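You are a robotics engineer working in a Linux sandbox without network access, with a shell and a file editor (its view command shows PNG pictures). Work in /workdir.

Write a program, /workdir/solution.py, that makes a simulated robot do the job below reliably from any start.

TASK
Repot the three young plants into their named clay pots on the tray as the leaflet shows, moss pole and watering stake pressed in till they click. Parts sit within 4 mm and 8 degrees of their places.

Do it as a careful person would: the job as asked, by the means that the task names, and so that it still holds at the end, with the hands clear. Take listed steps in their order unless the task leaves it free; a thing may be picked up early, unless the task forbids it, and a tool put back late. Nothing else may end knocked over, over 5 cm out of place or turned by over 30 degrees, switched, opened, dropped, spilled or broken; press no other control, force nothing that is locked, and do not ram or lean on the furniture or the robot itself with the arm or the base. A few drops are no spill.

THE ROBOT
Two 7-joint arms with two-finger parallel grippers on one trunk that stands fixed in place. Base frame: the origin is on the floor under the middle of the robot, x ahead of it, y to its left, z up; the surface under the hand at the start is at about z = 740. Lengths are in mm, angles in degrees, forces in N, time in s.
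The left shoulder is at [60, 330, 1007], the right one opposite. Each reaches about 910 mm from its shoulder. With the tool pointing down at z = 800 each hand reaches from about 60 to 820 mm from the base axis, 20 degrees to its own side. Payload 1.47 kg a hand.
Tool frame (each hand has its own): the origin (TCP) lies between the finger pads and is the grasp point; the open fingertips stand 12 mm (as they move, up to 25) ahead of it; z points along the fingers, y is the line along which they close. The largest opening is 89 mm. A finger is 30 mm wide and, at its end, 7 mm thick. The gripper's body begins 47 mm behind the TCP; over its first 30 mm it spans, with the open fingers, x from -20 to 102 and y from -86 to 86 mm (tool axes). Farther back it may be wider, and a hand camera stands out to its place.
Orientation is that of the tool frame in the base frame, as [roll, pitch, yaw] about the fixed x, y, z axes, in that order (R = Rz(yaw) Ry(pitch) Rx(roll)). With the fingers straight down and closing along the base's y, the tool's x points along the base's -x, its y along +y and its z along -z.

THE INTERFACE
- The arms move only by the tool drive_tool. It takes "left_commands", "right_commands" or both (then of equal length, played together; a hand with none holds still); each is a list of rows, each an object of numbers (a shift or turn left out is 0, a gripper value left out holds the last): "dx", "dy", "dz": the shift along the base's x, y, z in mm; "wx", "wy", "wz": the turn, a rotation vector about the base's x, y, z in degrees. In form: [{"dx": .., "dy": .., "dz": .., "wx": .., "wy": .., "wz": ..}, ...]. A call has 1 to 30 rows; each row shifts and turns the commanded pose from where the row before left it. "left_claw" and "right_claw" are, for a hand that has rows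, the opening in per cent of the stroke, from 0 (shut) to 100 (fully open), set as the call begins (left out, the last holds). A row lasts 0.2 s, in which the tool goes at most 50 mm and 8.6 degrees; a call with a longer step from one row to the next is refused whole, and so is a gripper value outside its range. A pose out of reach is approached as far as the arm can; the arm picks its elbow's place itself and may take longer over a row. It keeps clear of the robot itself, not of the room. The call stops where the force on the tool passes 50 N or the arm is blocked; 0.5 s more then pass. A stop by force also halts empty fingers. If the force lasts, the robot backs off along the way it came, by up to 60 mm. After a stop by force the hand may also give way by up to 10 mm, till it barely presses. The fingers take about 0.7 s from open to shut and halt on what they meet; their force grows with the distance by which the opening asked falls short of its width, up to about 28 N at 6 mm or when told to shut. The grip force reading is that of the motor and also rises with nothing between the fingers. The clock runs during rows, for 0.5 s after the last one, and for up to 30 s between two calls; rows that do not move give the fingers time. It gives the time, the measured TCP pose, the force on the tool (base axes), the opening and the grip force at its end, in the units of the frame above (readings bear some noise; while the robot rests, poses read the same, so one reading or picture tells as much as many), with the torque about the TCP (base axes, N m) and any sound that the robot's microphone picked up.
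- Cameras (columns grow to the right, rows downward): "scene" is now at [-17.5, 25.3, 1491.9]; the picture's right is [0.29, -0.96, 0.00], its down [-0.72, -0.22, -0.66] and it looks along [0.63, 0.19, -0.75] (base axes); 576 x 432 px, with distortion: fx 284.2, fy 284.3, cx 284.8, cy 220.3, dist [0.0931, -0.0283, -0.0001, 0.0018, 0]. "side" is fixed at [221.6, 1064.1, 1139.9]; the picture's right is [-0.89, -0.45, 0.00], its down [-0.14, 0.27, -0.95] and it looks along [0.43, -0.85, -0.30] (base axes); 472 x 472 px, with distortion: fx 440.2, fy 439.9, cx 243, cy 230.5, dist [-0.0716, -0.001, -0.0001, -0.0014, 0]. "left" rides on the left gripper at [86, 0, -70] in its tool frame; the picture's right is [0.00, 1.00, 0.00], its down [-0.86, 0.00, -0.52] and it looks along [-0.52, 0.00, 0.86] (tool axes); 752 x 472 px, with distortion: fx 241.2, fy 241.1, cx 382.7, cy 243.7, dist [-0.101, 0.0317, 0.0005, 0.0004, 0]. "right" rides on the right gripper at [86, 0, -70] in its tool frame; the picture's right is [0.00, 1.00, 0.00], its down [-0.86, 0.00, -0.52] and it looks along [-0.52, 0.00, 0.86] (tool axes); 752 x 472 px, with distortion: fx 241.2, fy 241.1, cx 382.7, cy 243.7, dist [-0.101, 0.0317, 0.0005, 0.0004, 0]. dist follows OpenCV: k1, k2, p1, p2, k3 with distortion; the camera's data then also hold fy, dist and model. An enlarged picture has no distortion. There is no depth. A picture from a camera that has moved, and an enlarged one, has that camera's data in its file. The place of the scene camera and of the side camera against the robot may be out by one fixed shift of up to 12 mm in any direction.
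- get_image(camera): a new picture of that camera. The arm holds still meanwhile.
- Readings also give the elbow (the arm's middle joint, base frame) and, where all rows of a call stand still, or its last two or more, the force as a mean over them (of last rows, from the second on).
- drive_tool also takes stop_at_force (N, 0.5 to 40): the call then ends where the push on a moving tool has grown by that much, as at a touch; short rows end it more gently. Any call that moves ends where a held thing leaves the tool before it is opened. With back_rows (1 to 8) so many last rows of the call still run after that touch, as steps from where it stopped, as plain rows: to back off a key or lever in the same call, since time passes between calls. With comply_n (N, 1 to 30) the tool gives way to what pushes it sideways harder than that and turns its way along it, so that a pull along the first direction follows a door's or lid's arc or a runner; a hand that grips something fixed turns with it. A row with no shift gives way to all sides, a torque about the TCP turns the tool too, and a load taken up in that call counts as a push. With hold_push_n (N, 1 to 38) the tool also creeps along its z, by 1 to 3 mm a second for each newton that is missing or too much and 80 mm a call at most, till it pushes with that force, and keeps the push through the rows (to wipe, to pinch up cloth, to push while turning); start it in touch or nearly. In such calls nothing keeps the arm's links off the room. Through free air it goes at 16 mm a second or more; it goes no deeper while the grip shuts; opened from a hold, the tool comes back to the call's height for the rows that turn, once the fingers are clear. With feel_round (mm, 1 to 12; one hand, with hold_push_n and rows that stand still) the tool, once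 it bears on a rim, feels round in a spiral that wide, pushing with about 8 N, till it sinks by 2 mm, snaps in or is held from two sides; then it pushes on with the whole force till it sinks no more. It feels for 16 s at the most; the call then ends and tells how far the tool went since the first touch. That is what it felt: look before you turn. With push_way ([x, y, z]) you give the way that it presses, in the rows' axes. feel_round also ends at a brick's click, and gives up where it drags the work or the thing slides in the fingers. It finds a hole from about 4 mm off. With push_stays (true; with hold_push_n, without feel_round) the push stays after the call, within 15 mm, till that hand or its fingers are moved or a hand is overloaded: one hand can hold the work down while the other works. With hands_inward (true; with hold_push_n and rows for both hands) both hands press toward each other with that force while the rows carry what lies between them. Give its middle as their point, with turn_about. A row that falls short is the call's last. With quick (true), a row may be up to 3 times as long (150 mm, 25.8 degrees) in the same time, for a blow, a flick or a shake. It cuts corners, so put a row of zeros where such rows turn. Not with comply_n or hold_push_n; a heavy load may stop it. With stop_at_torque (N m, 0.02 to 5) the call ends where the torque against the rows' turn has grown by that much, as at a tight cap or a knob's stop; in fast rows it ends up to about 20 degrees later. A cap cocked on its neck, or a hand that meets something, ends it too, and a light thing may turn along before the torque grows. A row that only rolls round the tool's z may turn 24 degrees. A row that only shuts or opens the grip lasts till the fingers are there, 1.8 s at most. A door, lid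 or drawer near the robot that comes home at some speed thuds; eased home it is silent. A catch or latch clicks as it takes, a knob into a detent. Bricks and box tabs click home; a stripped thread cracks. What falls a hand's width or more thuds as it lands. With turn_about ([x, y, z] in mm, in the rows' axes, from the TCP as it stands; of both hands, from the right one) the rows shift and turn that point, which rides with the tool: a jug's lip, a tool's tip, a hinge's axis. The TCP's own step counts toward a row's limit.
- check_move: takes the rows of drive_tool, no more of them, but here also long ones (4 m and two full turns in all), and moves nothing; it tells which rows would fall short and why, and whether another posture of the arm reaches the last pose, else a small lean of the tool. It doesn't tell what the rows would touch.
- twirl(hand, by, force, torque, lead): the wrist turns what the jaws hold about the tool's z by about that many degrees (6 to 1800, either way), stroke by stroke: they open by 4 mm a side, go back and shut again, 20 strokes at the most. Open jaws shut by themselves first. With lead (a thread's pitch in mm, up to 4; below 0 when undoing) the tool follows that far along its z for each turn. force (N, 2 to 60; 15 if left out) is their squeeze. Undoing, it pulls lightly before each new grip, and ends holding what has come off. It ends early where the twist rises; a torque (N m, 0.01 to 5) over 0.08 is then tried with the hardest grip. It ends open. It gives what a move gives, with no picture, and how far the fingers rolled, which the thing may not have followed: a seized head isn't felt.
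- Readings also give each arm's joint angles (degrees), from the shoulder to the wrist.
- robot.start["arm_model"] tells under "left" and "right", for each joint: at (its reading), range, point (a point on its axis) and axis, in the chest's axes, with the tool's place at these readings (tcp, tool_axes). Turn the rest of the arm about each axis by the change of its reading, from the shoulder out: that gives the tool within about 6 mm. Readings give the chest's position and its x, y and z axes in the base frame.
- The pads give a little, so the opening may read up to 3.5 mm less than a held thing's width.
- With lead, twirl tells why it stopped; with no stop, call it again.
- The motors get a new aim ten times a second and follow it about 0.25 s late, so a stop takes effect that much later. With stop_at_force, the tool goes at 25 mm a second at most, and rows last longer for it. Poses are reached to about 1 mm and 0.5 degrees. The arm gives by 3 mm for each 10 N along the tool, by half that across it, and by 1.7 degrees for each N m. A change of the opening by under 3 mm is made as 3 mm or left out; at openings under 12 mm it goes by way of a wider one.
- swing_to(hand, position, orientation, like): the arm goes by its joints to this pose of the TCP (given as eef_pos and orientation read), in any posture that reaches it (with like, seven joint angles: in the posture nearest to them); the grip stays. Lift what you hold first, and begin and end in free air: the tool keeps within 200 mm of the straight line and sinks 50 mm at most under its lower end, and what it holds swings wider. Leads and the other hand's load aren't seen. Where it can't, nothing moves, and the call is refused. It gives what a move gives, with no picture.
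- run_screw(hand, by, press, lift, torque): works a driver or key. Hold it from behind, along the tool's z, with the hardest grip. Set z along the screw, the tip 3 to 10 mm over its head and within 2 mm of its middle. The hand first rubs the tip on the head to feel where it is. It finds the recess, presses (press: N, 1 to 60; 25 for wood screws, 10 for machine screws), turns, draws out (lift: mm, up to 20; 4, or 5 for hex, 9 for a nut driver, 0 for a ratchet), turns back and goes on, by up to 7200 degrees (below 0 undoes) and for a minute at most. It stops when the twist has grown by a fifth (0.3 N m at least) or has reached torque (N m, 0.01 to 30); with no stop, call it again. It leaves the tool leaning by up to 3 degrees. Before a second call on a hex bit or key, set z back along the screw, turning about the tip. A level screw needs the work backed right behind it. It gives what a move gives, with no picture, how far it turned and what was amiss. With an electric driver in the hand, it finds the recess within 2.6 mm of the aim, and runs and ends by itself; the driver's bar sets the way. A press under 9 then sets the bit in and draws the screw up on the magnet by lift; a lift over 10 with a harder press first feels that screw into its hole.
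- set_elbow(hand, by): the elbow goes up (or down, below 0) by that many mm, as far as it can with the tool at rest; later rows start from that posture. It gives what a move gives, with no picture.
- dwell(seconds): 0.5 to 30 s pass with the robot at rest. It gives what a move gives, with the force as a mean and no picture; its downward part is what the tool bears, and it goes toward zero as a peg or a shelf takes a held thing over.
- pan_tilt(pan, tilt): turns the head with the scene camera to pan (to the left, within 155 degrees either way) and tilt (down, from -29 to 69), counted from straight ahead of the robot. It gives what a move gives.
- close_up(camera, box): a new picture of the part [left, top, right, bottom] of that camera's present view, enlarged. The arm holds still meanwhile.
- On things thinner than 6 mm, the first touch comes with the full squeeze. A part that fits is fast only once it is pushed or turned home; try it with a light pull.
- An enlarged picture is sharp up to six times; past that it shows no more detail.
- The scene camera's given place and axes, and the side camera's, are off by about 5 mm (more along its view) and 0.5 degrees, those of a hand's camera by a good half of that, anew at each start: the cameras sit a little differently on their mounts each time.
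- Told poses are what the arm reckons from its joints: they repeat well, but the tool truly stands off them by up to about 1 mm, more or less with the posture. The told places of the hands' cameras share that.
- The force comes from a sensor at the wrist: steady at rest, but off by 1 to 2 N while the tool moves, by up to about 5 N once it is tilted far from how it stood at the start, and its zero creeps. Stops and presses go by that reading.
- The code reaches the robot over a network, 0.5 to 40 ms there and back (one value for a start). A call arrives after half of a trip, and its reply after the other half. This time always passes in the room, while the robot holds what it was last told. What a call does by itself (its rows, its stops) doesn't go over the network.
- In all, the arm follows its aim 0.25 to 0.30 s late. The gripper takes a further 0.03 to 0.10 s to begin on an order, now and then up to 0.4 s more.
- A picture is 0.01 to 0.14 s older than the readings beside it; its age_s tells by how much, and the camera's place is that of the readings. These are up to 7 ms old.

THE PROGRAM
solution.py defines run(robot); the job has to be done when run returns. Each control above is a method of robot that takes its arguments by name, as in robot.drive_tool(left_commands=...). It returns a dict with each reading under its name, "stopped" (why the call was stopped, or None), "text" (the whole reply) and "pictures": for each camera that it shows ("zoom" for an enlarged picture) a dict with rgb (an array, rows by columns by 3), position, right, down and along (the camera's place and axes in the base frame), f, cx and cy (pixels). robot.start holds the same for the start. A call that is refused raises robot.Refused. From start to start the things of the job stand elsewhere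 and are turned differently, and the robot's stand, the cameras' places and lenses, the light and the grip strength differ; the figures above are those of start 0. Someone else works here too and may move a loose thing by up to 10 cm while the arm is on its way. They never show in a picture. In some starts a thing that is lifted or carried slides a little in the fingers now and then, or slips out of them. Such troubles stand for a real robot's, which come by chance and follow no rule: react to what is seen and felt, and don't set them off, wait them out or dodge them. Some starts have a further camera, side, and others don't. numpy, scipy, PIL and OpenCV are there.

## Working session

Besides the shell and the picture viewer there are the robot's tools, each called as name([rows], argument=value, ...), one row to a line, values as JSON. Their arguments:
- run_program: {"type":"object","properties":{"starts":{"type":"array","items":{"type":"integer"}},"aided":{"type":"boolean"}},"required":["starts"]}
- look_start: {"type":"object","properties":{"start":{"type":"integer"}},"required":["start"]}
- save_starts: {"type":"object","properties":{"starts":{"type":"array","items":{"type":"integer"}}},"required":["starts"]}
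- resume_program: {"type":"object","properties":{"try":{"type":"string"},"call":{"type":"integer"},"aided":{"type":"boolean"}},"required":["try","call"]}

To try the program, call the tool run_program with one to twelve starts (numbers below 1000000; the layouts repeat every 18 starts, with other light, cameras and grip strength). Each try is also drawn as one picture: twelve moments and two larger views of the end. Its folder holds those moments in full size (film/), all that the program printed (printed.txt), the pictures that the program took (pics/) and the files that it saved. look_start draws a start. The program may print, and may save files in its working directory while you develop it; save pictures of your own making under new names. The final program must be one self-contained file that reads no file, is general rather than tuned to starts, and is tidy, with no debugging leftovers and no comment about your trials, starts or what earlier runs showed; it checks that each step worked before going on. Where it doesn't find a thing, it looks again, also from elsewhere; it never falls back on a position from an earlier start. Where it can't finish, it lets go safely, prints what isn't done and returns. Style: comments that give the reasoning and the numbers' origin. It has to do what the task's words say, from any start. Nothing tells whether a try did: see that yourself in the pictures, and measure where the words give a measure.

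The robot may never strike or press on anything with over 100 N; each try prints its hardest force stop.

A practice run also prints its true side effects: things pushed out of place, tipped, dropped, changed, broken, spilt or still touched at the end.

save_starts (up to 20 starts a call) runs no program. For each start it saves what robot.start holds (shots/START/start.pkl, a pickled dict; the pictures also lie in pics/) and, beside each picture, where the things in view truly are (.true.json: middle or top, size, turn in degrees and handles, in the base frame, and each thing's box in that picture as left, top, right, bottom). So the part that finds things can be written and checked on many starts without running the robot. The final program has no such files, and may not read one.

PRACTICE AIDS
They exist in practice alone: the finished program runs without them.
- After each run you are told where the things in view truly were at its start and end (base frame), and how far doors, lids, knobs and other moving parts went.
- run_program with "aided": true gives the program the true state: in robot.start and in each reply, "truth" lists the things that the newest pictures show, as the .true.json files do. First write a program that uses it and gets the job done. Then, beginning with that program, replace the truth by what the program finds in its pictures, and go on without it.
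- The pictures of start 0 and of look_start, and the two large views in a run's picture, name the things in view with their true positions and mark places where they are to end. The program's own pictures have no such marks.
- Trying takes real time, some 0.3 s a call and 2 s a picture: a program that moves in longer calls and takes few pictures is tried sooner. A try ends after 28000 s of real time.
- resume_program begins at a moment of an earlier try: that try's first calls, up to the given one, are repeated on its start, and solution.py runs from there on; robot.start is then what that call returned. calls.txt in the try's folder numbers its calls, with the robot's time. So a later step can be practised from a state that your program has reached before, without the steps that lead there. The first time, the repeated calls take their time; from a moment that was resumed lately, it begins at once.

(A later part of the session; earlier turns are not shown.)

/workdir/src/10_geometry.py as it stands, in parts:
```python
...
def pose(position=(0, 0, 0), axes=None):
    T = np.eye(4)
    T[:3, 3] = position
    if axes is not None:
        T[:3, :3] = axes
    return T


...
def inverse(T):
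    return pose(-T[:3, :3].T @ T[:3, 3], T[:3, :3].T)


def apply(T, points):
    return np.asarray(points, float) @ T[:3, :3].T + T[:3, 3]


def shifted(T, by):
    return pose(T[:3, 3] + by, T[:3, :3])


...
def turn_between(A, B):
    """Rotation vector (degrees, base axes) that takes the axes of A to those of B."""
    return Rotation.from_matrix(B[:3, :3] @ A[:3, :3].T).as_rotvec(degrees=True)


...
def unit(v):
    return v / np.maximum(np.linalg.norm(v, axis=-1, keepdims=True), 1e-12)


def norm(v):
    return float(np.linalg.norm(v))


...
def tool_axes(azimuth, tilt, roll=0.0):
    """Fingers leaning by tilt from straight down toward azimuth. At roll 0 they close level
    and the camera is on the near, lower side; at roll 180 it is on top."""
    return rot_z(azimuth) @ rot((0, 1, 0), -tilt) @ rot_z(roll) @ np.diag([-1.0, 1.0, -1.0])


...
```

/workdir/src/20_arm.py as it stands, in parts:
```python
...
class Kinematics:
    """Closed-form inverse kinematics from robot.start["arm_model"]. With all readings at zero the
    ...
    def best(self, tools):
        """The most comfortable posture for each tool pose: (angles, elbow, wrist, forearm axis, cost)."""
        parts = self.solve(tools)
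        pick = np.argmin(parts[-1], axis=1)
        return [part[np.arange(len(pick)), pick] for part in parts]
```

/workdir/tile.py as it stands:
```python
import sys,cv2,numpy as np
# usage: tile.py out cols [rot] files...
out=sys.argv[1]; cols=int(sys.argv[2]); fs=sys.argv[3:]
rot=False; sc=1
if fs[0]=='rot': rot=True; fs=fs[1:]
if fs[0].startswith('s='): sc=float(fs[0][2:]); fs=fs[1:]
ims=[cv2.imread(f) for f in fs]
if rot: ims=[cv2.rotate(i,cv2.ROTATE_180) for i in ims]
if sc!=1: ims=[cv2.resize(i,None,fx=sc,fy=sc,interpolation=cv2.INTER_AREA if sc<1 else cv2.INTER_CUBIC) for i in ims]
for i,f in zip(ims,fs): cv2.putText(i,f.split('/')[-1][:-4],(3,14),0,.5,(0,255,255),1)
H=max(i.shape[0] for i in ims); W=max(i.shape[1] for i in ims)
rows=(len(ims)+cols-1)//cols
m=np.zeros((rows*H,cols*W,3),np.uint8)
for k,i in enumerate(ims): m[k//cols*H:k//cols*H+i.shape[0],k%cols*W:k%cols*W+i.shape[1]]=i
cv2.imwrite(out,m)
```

```bash
cd /workdir; cat > src/30_motion0.py <<'E'

class Rig:
    def __init__(s, robot):
        s.robot=robot; s.st=robot.start
        s.kin={h:Kinematics(robot.start['arm_model'][h],np.array(robot.start['chest position'])) for h in ('left','right')}
    def tool(s,h):
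        return pose(s.st[h+'_eef_pos'],Rotation.from_euler('xyz',s.st[h+'_orientation'],degrees=True).as_matrix())
    def show(s,h,tag=''):
        t=s.st; print(tag,h,t['t'],t[h+'_eef_pos'],t[h+'_orientation'],'F',t[h+'_contact_force'],'op',t[h+'_opening'],t[h+'_grasp_force'],t[h+'_joint angles'],t['stopped'] or '',[l for l in t['text'].split('\n') if 'sound' in l or 'heard' in l] or '')
    def swing(s,h,T):
        q,_,_,_,c=s.kin[h].best(T)
        if not np.isfinite(c[0]): print('unreachable',T[:3,3]); return False
        try: s.st=s.robot.swing_to(hand=h,position=T[:3,3].tolist(),orientation=Rotation.from_matrix(T[:3,:3]).as_euler('xyz',degrees=True).tolist(),like=q[0].tolist())
        except s.robot.Refused as e: print('refused',e); return False
        s.show(h,'swing'); print('   wanted',q[0].round(0),c.round(2)); return True
    def line(s,h,T,step=35,rest=1,**kw):
        A=s.tool(h); d=T[:3,3]-A[:3,3]; w=turn_between(A,T)
        n=int(max(1,np.ceil(norm(d)/step),np.ceil(norm(w)/7)))
        row=dict(zip(('dx','dy','dz','wx','wy','wz'),(np.r_[d,w]/n).tolist()))
        rows=[row]*n+[{}]*rest
        for k in range(0,len(rows),30):
            s.st=s.robot.drive_tool(**{h+'_commands':rows[k:k+30]},**kw)
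            if s.st['stopped']: break
        s.show(h,'line'); return s.st
    def claw(s,h,mm):
        s.st=s.robot.drive_tool(**{h+'_commands':[{}]*4,h+'_claw':min(100,mm/0.888)}); s.show(h,'claw')
    def cam(s,name):
        if name not in s.cams: s.cams[name]=s.robot.start['pictures'][name]
    def zoom(s,name,X,half):
        p=dict(s.robot.start['pictures'][name])
        if name in s.kin:
            T0=pose(s.robot.start[name+'_eef_pos'],Rotation.from_euler('xyz',s.robot.start[name+'_orientation'],degrees=True).as_matrix())
            M=s.tool(name)@inverse(T0); p['position']=apply(M,p['position'])
            for k in ('right','down','along'): p[k]=M[:3,:3]@p[k]
        d=np.array(X,float)-p['position']; x=d@p['right']/(d@p['along']); y=d@p['down']/(d@p['along'])
        k=p['dist']; r2=x*x+y*y; g=1+k[0]*r2+k[1]*r2*r2
        u,v=p['cx']+p['f']*x*g,p['cy']+p['f']*y*g; h=half*p['f']/(d@p['along']); H,W=p['rgb'].shape[:2]
        try: return s.robot.close_up(camera=name,box=[int(max(0,u-h*W/H)),int(max(0,v-h)),int(min(W,u+h*W/H)),int(min(H,v+h))])
        except s.robot.Refused as e: print('zoom refused',e)
E
cat src/10_geometry.py src/20_arm.py src/30_motion0.py > solution.py; cat >> solution.py <<'E'
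def run(robot):
    g=Rig(robot)
    for h,sg in (('left',1),('right',-1)):
        g.line(h,shifted(g.tool(h),(-60,0,1120-g.tool(h)[2,3])))
        g.swing(h,pose((300,480*sg,1120),tool_axes(60*sg,0,0)))
        for op in (89,50,12):
            g.claw(h,op); robot.get_image(camera=h)
            if h=='left': g.zoom(h,apply(g.tool(h),(0,0,10)),40)
    robot.get_image(camera='scene')
    C=np.array([679,-112,880.])
    for az,t,d in ((0,70,330),(30,70,300),(60,70,280),(90,70,250),(90,40,250),(50,30,270),(0,30,290)):
        R=tool_axes(az,t+31,180); T=pose(C-tool_axes(az,t)[:,2]*(d+50)-R@[86,0,-70],R)
        if g.swing('right',T):
            for X in ([568,-81,890],[679,-112,890],[790,-140,890]): g.zoom('right',X,130)
    g.swing('right',pose((300,-480,1120),tool_axes(-60,0,0)))
    for az,t,d in ((-90,65,330),(-60,65,330),(-30,60,350),(-90,35,300),(-50,25,300)):
        R=tool_axes(az,t+31,180); T=pose(C-tool_axes(az,t)[:,2]*(d+50)-R@[86,0,-70],R)
        if g.swing('left',T):
            for X in ([568,-81,890],[679,-112,890],[790,-140,890]): g.zoom('left',X,130)
    g.swing('left',pose((300,480,1120),tool_axes(60,0,0)))
E
```

```text
(no output)
```

run_program(starts=[0], aided=true)

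```text
start 0: the program ran to its end; ended at 76 s after 70 calls; force stops 0; side effects: rp block tipped; rp pole is still touched; picture: runs/007_start0/film.png
truly, at the start (base frame, mm): windowsill tray middle [724.0, 231.0, 750.0], turned -90.0 degrees; terracotta windowsill pot middle [717.0, 583.0, 790.0], turned 16.0 degrees; drain disc middle [582.0, 313.0, 755.0], turned 23.0 degrees; young monstera middle [790.0, -140.0, 861.0], turned -15.0 degrees; cream windowsill pot middle [384.0, 504.0, 790.0], turned -98.0 degrees; drain disc middle [602.0, 227.0, 755.0], turned -93.0 degrees; young money tree middle [679.0, -112.0, 856.0], turned -15.0 degrees; slate windowsill pot middle [430.0, 219.0, 790.0], turned -81.0 degrees; drain disc middle [600.0, 78.0, 755.0], turned -71.0 degrees; young elephant ear middle [568.0, -81.0, 872.0], turned -15.0 degrees; moss pole middle [502.0, 93.0, 857.0], turned -94.0 degrees; watering stake middle [442.0, 97.0, 808.0], turned -94.0 degrees; cane block middle [472.0, 95.0, 759.0], turned -94.0 degrees; nursery pack middle [681.0, -102.0, 777.0], turned -105.0 degrees; cedar slat middle [525.0, -415.0, 750.0], turned -88.0 degrees; cedar slat middle [577.0, -419.0, 750.0], turned -91.0 degrees
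truly, at the end (base frame, mm): windowsill tray middle [724.0, 231.0, 750.0], turned -90.0 degrees; terracotta windowsill pot middle [717.0, 583.0, 790.0], turned 16.0 degrees; drain disc middle [582.0, 313.0, 755.0], turned 23.0 degrees; young monstera middle [790.0, -140.0, 861.0], turned -15.0 degrees; cream windowsill pot middle [384.0, 504.0, 790.0], turned -98.0 degrees; drain disc middle [602.0, 227.0, 755.0], turned -93.0 degrees; young money tree middle [679.0, -112.0, 856.0], turned -15.0 degrees; slate windowsill pot middle [430.0, 219.0, 790.0], turned -81.0 degrees; drain disc middle [600.0, 78.0, 755.0], turned -71.0 degrees; young elephant ear middle [568.0, -81.0, 872.0], turned -15.0 degrees; moss pole middle [260.0, 266.0, 752.0], turned 72.0 degrees; watering stake middle [336.0, 109.0, 760.0], turned -98.0 degrees; cedar slat middle [525.0, -415.0, 750.0], turned -88.0 degrees
1, 123.5, 66.8, 157.8]  
   wanted [  85.  -39. -107.  166.  125.   69.  160.] [2.9]
swing right 36.9 [566.8, -307.0, 921.9] [-0.6, -79.1, -119.4] F [-1.3, 0.3, -1.3] op 12.0 0.2 [12.1, 40.1, -42.3, 127.7, 112.1, 120.8, -152.3]  
   wanted [  14.   41.  -44.  128.  113.  122. -152.] [1.12]
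swing right 39.0 [678.8, -308.3, 911.9] [0.6, -79.1, -90.4] F [-1.1, 0.2, -0.9] op 12.0 0.0 [-25.9, 68.1, 6.9, 61.4, 78.8, 111.0, -128.0]  
   wanted [ -26.   68.    7.   62.   78.  111. -128.] [0.2]
swing right 40.4 [679.0, -267.6, 1004.8] [-179.7, -70.9, 89.5] F [-0.6, 0.2, -0.8] op 12.0 0.0 [-9.6, 41.2, -10.2, 73.9, 71.4, 99.3, -119.9]  
   wanted [  -9.   41.  -11.   74.   72.  100. -120.] [0.03]
swing right 45.2 [588.3, -219.5, 1048.2] [-179.9, -61.0, 49.7] F [-0.9, 0.3, -0.9] op 12.0 0.1 [-6.1, 14.4, -9.3, 111.9, -100.4, -55.5, 64.3]  
   wanted [  -4.   15.  -12.  112. -100.  -56.   64.] [0.01]
swing right 47.6 [528.6, -112.2, 1065.4] [-179.9, -61.0, 0.0] F [-0.5, 0.2, -0.8] op 12.0 0.0 [25.4, -17.7, 3.0, 138.0, -85.1, 24.0, 100.0]  
   wanted [ 27. -18.   2. 138. -85.  25. 100.] [0.02]
swing right 53.1 [299.6, -480.2, 1120.4] [179.9, -0.1, 119.8] F [-0.4, 0.0, 0.1] op 12.0 0.1 [-13.1, -37.5, -12.0, 123.5, -7.2, 93.4, -142.9]  
   wanted [ -15.  -37.  -11.  124.   -6.   93. -144.] [0.18]
swing left 56.2 [679.3, 154.2, 962.3] [1.2, -84.2, 88.7] F [-0.4, -0.8, -0.1] op 12.0 0.0 [13.4, 54.9, -32.1, 81.8, 110.1, 115.7, -128.5]  
   wanted [  16.   56.  -36.   82.  113.  118. -128.] [0.53]
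swing left 58.2 [546.3, 118.9, 962.9] [0.7, -84.0, 119.6] F [0.6, -0.1, 0.0] op 12.0 0.0 [59.0, 22.8, -58.5, 143.3, 130.6, 96.9, -149.1]  
   wanted [  61.   25.  -61.  143.  132.   99. -148.] [0.67]
swing left 65.2 [440.3, 25.1, 995.0] [-4.8, -89.1, 154.8] F [0.4, 0.1, -0.1] op 12.0 0.1 [69.1, -14.8, -25.5, 159.2, -163.6, 59.4, 164.6]  
   wanted [  72.  -15.  -28.  159. -164.   60.  164.] [2.72]
swing left 71.3 [679.1, 60.1, 1059.4] [179.7, -66.2, -89.8] F [-0.5, -0.2, -0.2] op 12.0 0.1 [12.8, 32.9, -10.7, 77.7, 74.0, 80.7, -107.7]  
   wanted [  15.   33.  -14.   78.   76.   82. -108.] [0.05]
swing left 73.5 [589.9, -6.1, 1086.6] [-180.0, -56.2, -50.3] F [-0.1, -0.3, 0.0] op 12.0 0.0 [12.2, 1.5, 20.8, 116.7, 63.5, 15.6, -72.9]  
   wanted [  9.   2.  24. 117.  63.  15. -72.] [0.]
swing left 75.8 [300.0, 480.5, 1120.2] [-179.5, -0.1, -120.0] F [0.3, 0.1, 0.2] op 12.0 0.0 [-12.0, -37.9, -12.9, 123.8, -7.5, 93.1, -142.7]  
   wanted [ -15.  -37.  -11.  124.   -6.   93. -144.] [0.18]
```

```bash
cd /workdir; ls runs/007_start0/pics/*.png | xargs -n1 basename | tr '\n' ' '; Z=(runs/007_start0/pics/*zoom.png); python3 tile.py a.png 3 s=0.6 ${Z[@]:0:3} $(ls runs/007_start0/pics/*left.png | tail -3);  python3 tile.py b.png 6 s=0.42 ${Z[@]:3}
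```

```text
000_left.png 000_right.png 000_scene.png 000_side.png 004_left.png 005_zoom.png 008_left.png 009_zoom.png 011_left.png 012_zoom.png 017_right.png 019_right.png 021_right.png 022_scene.png 025_zoom.png 026_zoom.png 027_zoom.png 030_zoom.png 031_zoom.png 032_zoom.png 035_zoom.png 036_zoom.png 037_zoom.png 039_zoom.png 040_zoom.png 041_zoom.png 043_zoom.png 044_zoom.png 045_zoom.png 048_zoom.png 049_zoom.png 050_zoom.png 052_zoom.png 053_zoom.png 054_zoom.png 058_zoom.png 059_zoom.png 060_zoom.png 063_zoom.png 064_zoom.png 065_zoom.png 068_zoom.png 069_zoom.png 070_zoom.png 073_zoom.png 074_zoom.png 075_zoom.png 077_zoom.png 078_zoom.png 079_zoom.png 
```

View /workdir/a.png

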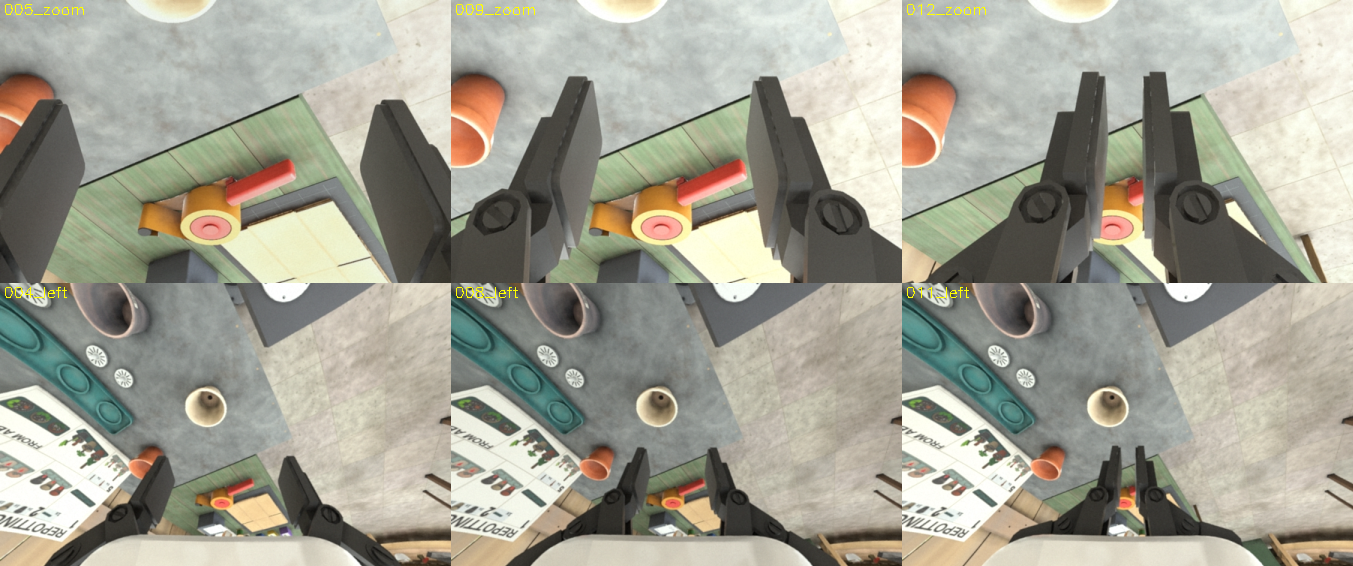

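View /workdir/b.png

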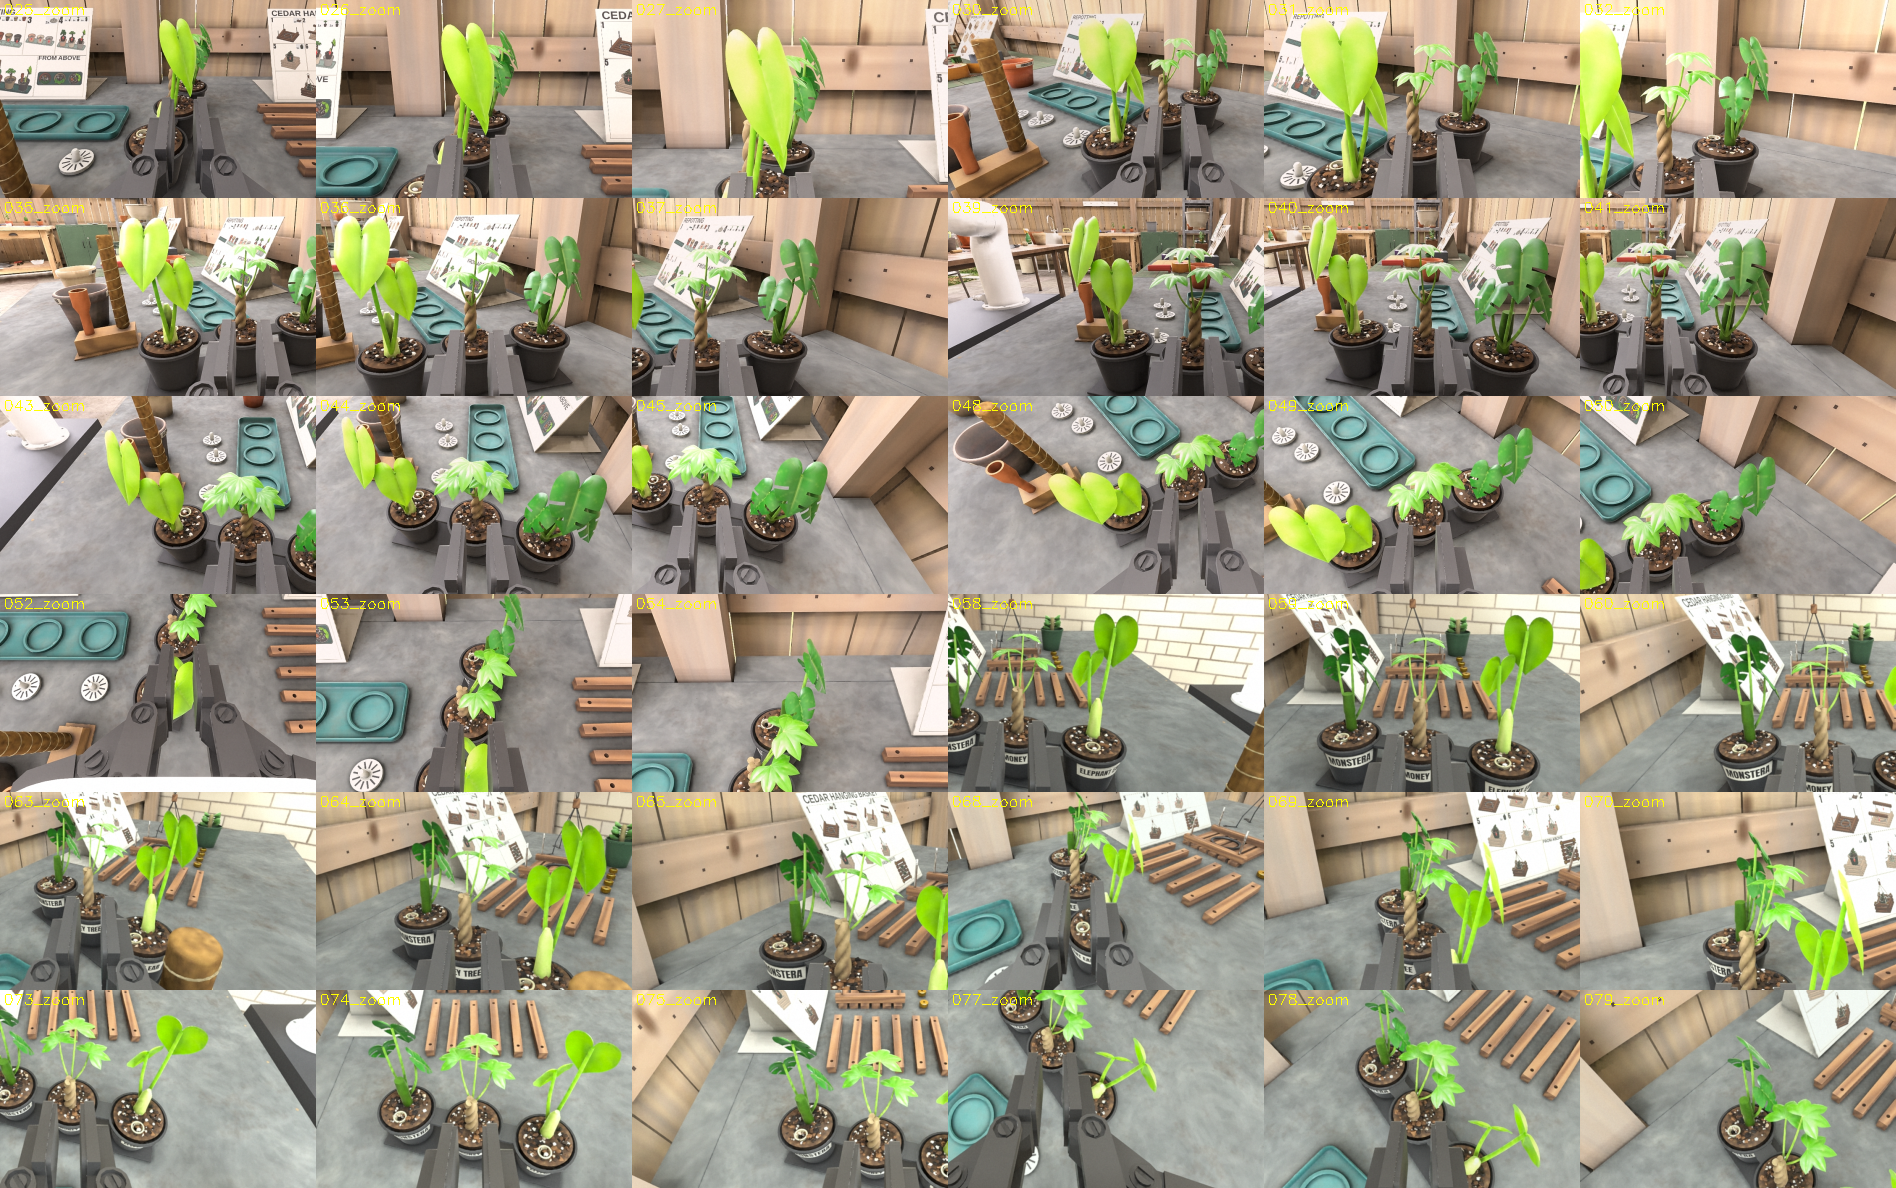

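```bash
cd /workdir; cat > src/40_camera.py <<'E'


# ---------------------------------------------------------------- pictures

class View:
    """A picture with its camera: place is the pose of the axes right, down, along."""

    def __init__(self, picture, correction=None):
        self.rgb = np.ascontiguousarray(picture["rgb"], np.uint8)
        self.height, self.width = self.rgb.shape[:2]
        axes = np.array([picture["right"], picture["down"], picture["along"]], float).T
        self.told = pose(picture["position"], Rotation.from_matrix(axes).as_matrix())
        self.place = self.told if correction is None else self.told @ correction
        self.focal = np.array([picture["f"], picture.get("fy", picture["f"])], float)
        self.centre = np.array([picture["cx"], picture["cy"]], float)
        self.dist = np.array(picture.get("dist", np.zeros(5)), float)
        self.smooth = cv2.GaussianBlur(self.rgb.astype(np.float32), (0, 0), 0.7)

    @property
    def eye(self):
        return self.place[:3, 3]

    def pixels(self, points):
        """Pixels of points in the base frame; those behind or far beside the lens come out off the picture."""
        local = (np.asarray(points, float) - self.eye) @ self.place[:3, :3]
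        depth = np.maximum(local[..., 2], 1e-3)
        x, y = local[..., 0] / depth, local[..., 1] / depth
        r2 = x * x + y * y
        k1, k2, p1, p2, k3 = self.dist
        wide = r2 > (5.0 if k2 >= 0 else 2.5)
        r2 = np.where(wide, 0, r2)
        gain = 1 + r2 * (k1 + r2 * (k2 + r2 * k3))
        bent = np.stack([x * gain + 2 * p1 * x * y + p2 * (r2 + 2 * x * x),
                         y * gain + p1 * (r2 + 2 * y * y) + 2 * p2 * x * y], -1)
        return np.where(wide[..., None], -1e4, bent * self.focal + self.centre)

    def inside(self, pixels, margin=1.0):
        return np.all((pixels >= margin) & (pixels <= np.array([self.width, self.height]) - 1 - margin), axis=-1)

    def colours(self, pixels):
        grid = np.asarray(pixels, np.float32)
        flat = grid.reshape(-1, 2)
        padded = np.resize(flat, ((len(flat) + 999) // 1000, 1000, 2))
        out = cv2.remap(self.smooth, padded, None, cv2.INTER_LINEAR, borderMode=cv2.BORDER_REPLICATE)
        return out.reshape(-1, 3)[:len(flat)].reshape(grid.shape[:-1] + (3,))

    def rays(self, pixels):
        matrix = np.array([[self.focal[0], 0, self.centre[0]], [0, self.focal[1], self.centre[1]], [0, 0, 1]])
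        flat = cv2.undistortPointsIter(np.asarray(pixels, float).reshape(-1, 1, 2), matrix, self.dist, None, None,
                                       (cv2.TERM_CRITERIA_COUNT, 30, 0)).reshape(-1, 2)
        return unit(np.c_[flat, np.ones(len(flat))] @ self.place[:3, :3].T)

    def on_level(self, pixels, z):
        rays = self.rays(pixels)
        return self.eye + rays * ((z - self.eye[2]) / rays[:, 2:])

    def scale(self, point):
        """Millimetres to a pixel at that point."""
        return float((np.asarray(point) - self.eye) @ self.place[:3, 2]) / self.focal[0]
E
cat > dev.py <<'E'
import glob,json,pickle,os,sys,time
for _f in sorted(glob.glob('/workdir/src/[0-9]*.py')):
    if not _f.endswith('0.py'): exec(compile(open(_f).read(),_f,'exec'))
np.set_printoptions(precision=2,suppress=True,linewidth=170)
def loadpic(f):
    c=json.load(open(f[:-4]+'.json')); c['rgb']=cv2.imread(f)[...,::-1]; return c
def start(s): return pickle.load(open(f'/workdir/shots/{s}/start.pkl','rb'))
def toolof(r,h): return pose(r[h+'_eef_pos'],Rotation.from_euler('xyz',r[h+'_orientation'],degrees=True).as_matrix())
def save(f,rgb): cv2.imwrite(f,np.clip(rgb,0,255).astype('u1')[...,::-1])
E
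cat > t1.py <<'E'
from dev import *
ims=[];M=[]
for s in range(18):
    d=start(s)
    for h in ('left','right'):
        v=View(d['pictures'][h]); m=inverse(toolof(d,h))@v.told; M.append(np.r_[m[:3,3],Rotation.from_matrix(m[:3,:3]).as_rotvec(degrees=True),v.focal,v.centre,v.dist])
        x,y=np.meshgrid(np.linspace(-1.7,1.7,1700),np.linspace(0,1.0,500))
        P=apply(v.place,np.stack([x,y,1+0*x],-1)); ims.append(v.colours(v.pixels(P)))
M=np.array(M); print(M.mean(0),M.std(0),sep='\n'); print(M[:6,6:])
ims=np.array(ims); o=np.vstack([ims[2],ims[9],np.median(ims,0)]); save('a.png',255*(o/255)**.7)
E
python3 t1.py
```

```text
[ 86.32   0.26 -70.29 -24.42 -24.41  87.58 241.2  241.1  382.7  243.7   -0.1    0.03   0.     0.     0.  ]
[1.01 1.01 0.41 0.06 0.06 0.05 0.   0.   0.   0.   0.   0.   0.   0.   0.  ]
[[241.2  241.1  382.7  243.7   -0.1    0.03   0.     0.     0.  ]
 [241.2  241.1  382.7  243.7   -0.1    0.03   0.     0.     0.  ]
 [241.2  241.1  382.7  243.7   -0.1    0.03   0.     0.     0.  ]
 [241.2  241.1  382.7  243.7   -0.1    0.03   0.     0.     0.  ]
 [241.2  241.1  382.7  243.7   -0.1    0.03   0.     0.     0.  ]
 [241.2  241.1  382.7  243.7   -0.1    0.03   0.     0.     0.  ]]
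```

View /workdir/a.png

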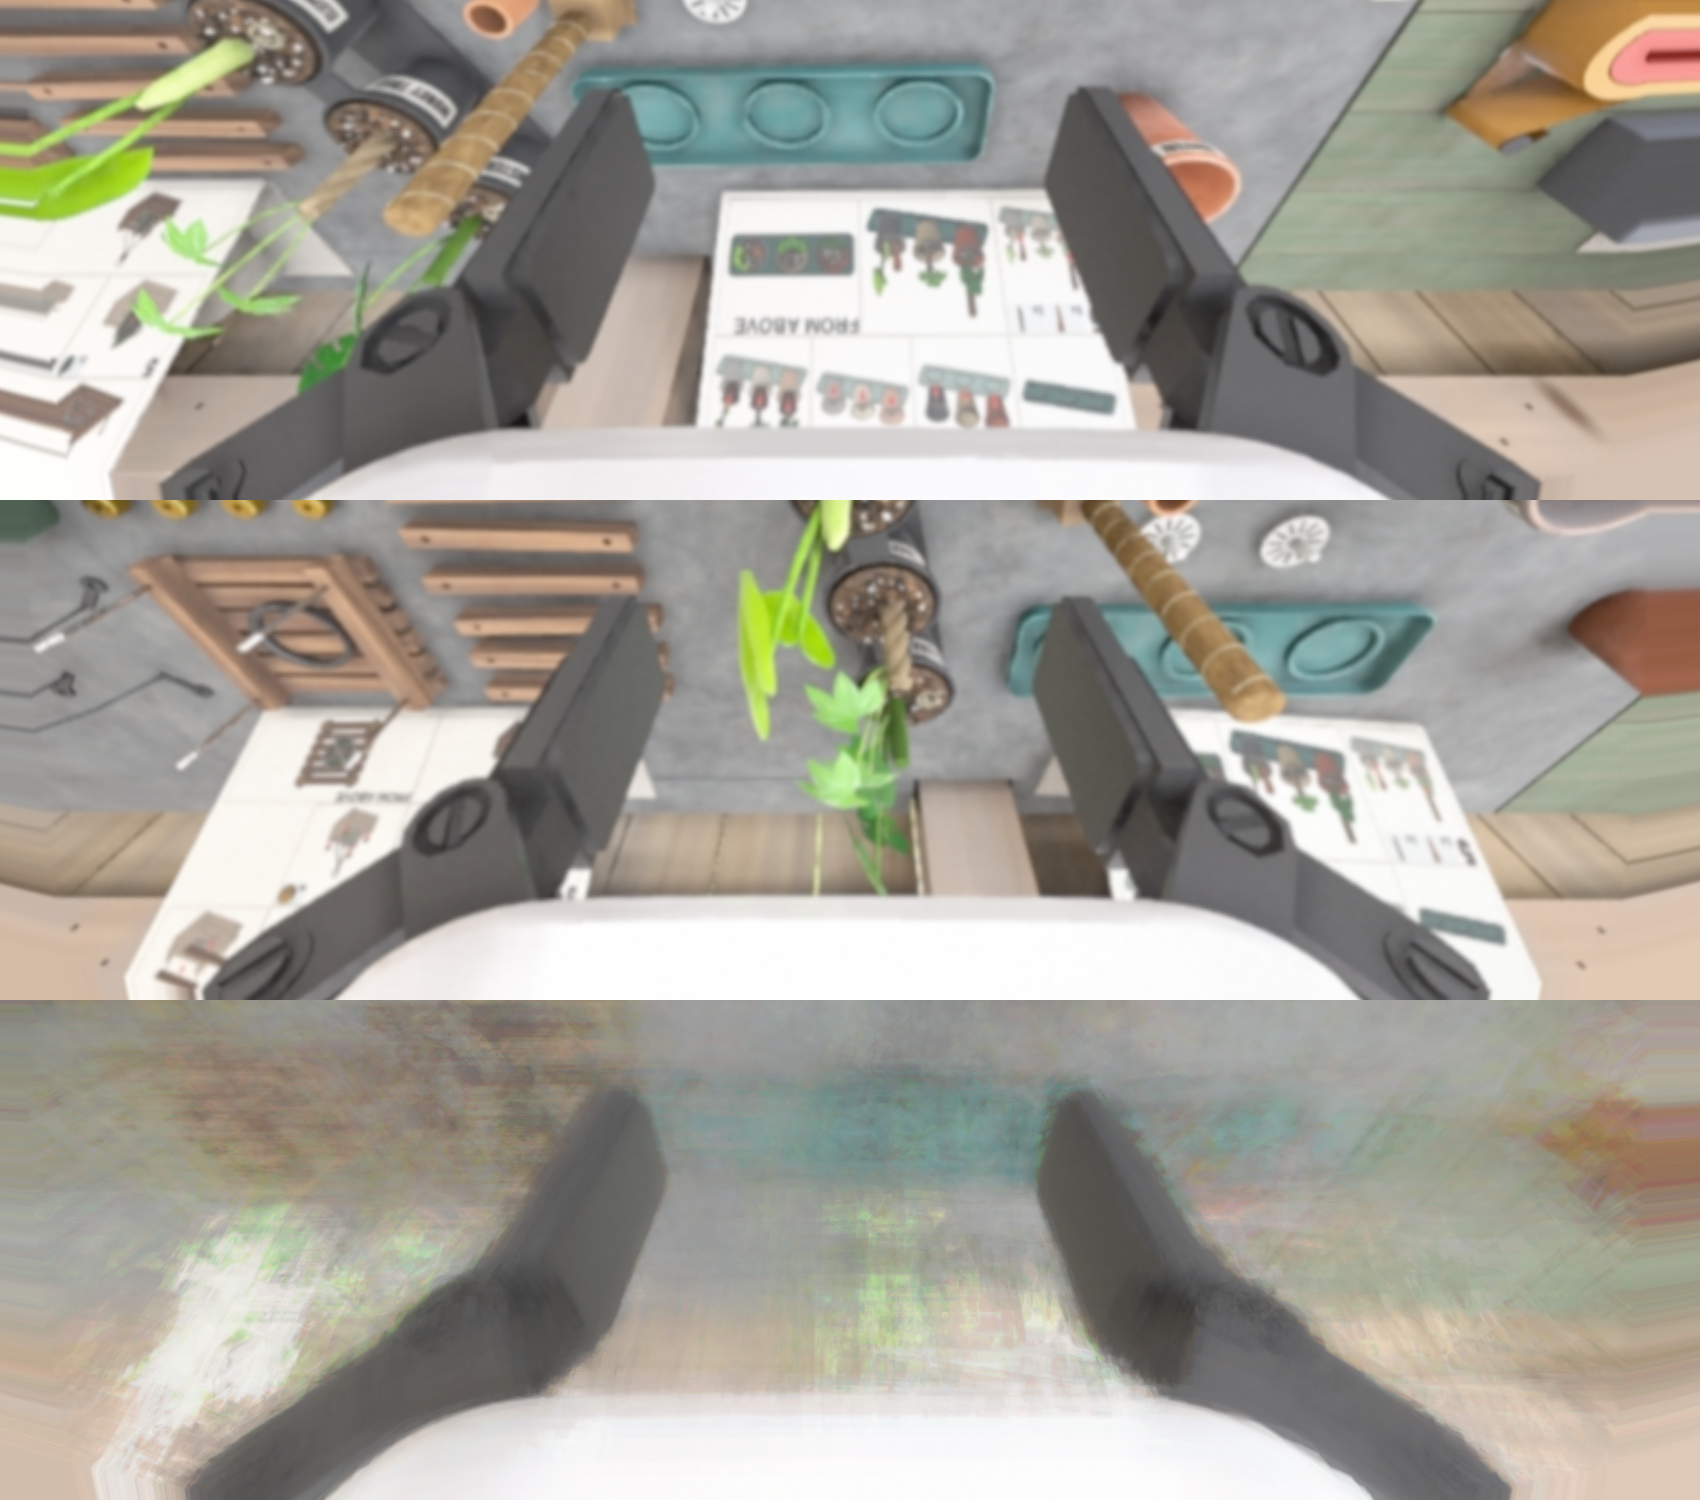

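```bash
cd /workdir; cat > t2.py <<'E'
from dev import *
import re
# told mount within one start
txt=open('runs/007_start0/printed.txt').read()
rows=[(m[1],eval(m[2]),eval(m[3])) for m in re.findall(r'(swing|claw|line) (\w+) [\d.]+ (\[.*?\]) (\[.*?\])',txt)]
for f in sorted(glob.glob('runs/007_start0/pics/0[1-9]*.png'))[::4]:
    v=View(loadpic(f))
    best=min(((norm((inverse(T:=pose(p,Rotation.from_euler('xyz',o,degrees=True).as_matrix()))@v.told)[:3,3]-(86,0,-70)),h,T) for h,p,o in rows),key=lambda a:a[0])
    m=inverse(best[2])@v.told; print(f[-12:],best[1],m[:3,3],Rotation.from_matrix(m[:3,:3]).as_rotvec(degrees=True))
for s in range(5):
    d=start(s); print([(inverse(toolof(d,h))@View(d['pictures'][h]).told)[:3,3] for h in('left','right')])
d=start(1); v=View(d['pictures']['left'])
x,y=np.meshgrid(np.linspace(0,1.6,1600),np.linspace(0.1,1.0,900))
o=255*(v.colours(v.pixels(apply(v.place,np.stack([x,y,1+0*x],-1))))/255)**.6
o=o.astype('u1').copy()
Tm=toolof(d,'left')
def pp(P):
    l=apply(inverse(v.place),apply(Tm,P)); return tuple(int(a) for a in (l[0]/l[2]*1000,(l[1]/l[2]-.1)*1000))
for a,b in (((15,44.4,12),(-15,44.4,12)),((-15,44.4,12),(-15,44.4,-29)),((15,51.4,12),(15,51.4,-29)),((15,44.4,12),(15,51.4,12)),((26,0,-50),(26,40,-50))): cv2.line(o,pp(a),pp(b),(255,0,0),1)
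for k in range(0,1600,100): cv2.putText(o,str(k),(k,12),0,.4,(255,255,0)); cv2.line(o,(k,0),(k,8),(255,255,0)); cv2.putText(o,str(k),(0,k),0,.4,(255,255,0))
save('a.png',o)
E
python3 t2.py
```

```text
011_left.png left [ 85.33  -0.03 -69.95] [-24.9  -24.16  87.47]
21_right.png right [ 86.53  -0.73 -70.15] [-24.42 -24.38  87.52]
027_zoom.png right [ 86.66   0.37 -70.33] [-24.43 -24.31  87.67]
035_zoom.png right [ 86.42  -0.66 -70.67] [-24.33 -24.35  87.6 ]
040_zoom.png right [ 86.83  -0.74 -70.14] [-24.36 -24.4   87.55]
045_zoom.png right [ 87.99  -1.24 -70.16] [-24.37 -24.35  87.39]
052_zoom.png right [ 85.74   0.18 -70.97] [-24.35 -24.36  87.61]
059_zoom.png left [ 86.86   0.12 -71.39] [-24.4  -24.43  87.58]
065_zoom.png left [ 87.1   -0.48 -70.98] [-24.45 -24.37  87.64]
073_zoom.png left [ 86.42   0.27 -71.45] [-24.45 -24.48  87.58]
078_zoom.png left [ 86.21  -0.66 -71.29] [-24.4  -24.49  87.56]
[array([ 86.3,   1.1, -70.5]), array([ 87.14,  -0.16, -69.66])]
[array([ 86.5,   1.2, -70.6]), array([ 87.2,  -0.8, -69.8])]
[array([ 85.8,   1.8, -70.7]), array([ 87.58,   0.32, -70.15])]
[array([ 87.28,  -0.77, -70.75]), array([ 85.98,  -0.7 , -70.55])]
[array([ 86.1 ,  -1.63, -70.8 ]), array([ 84.98,   0.  , -70.15])]
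```

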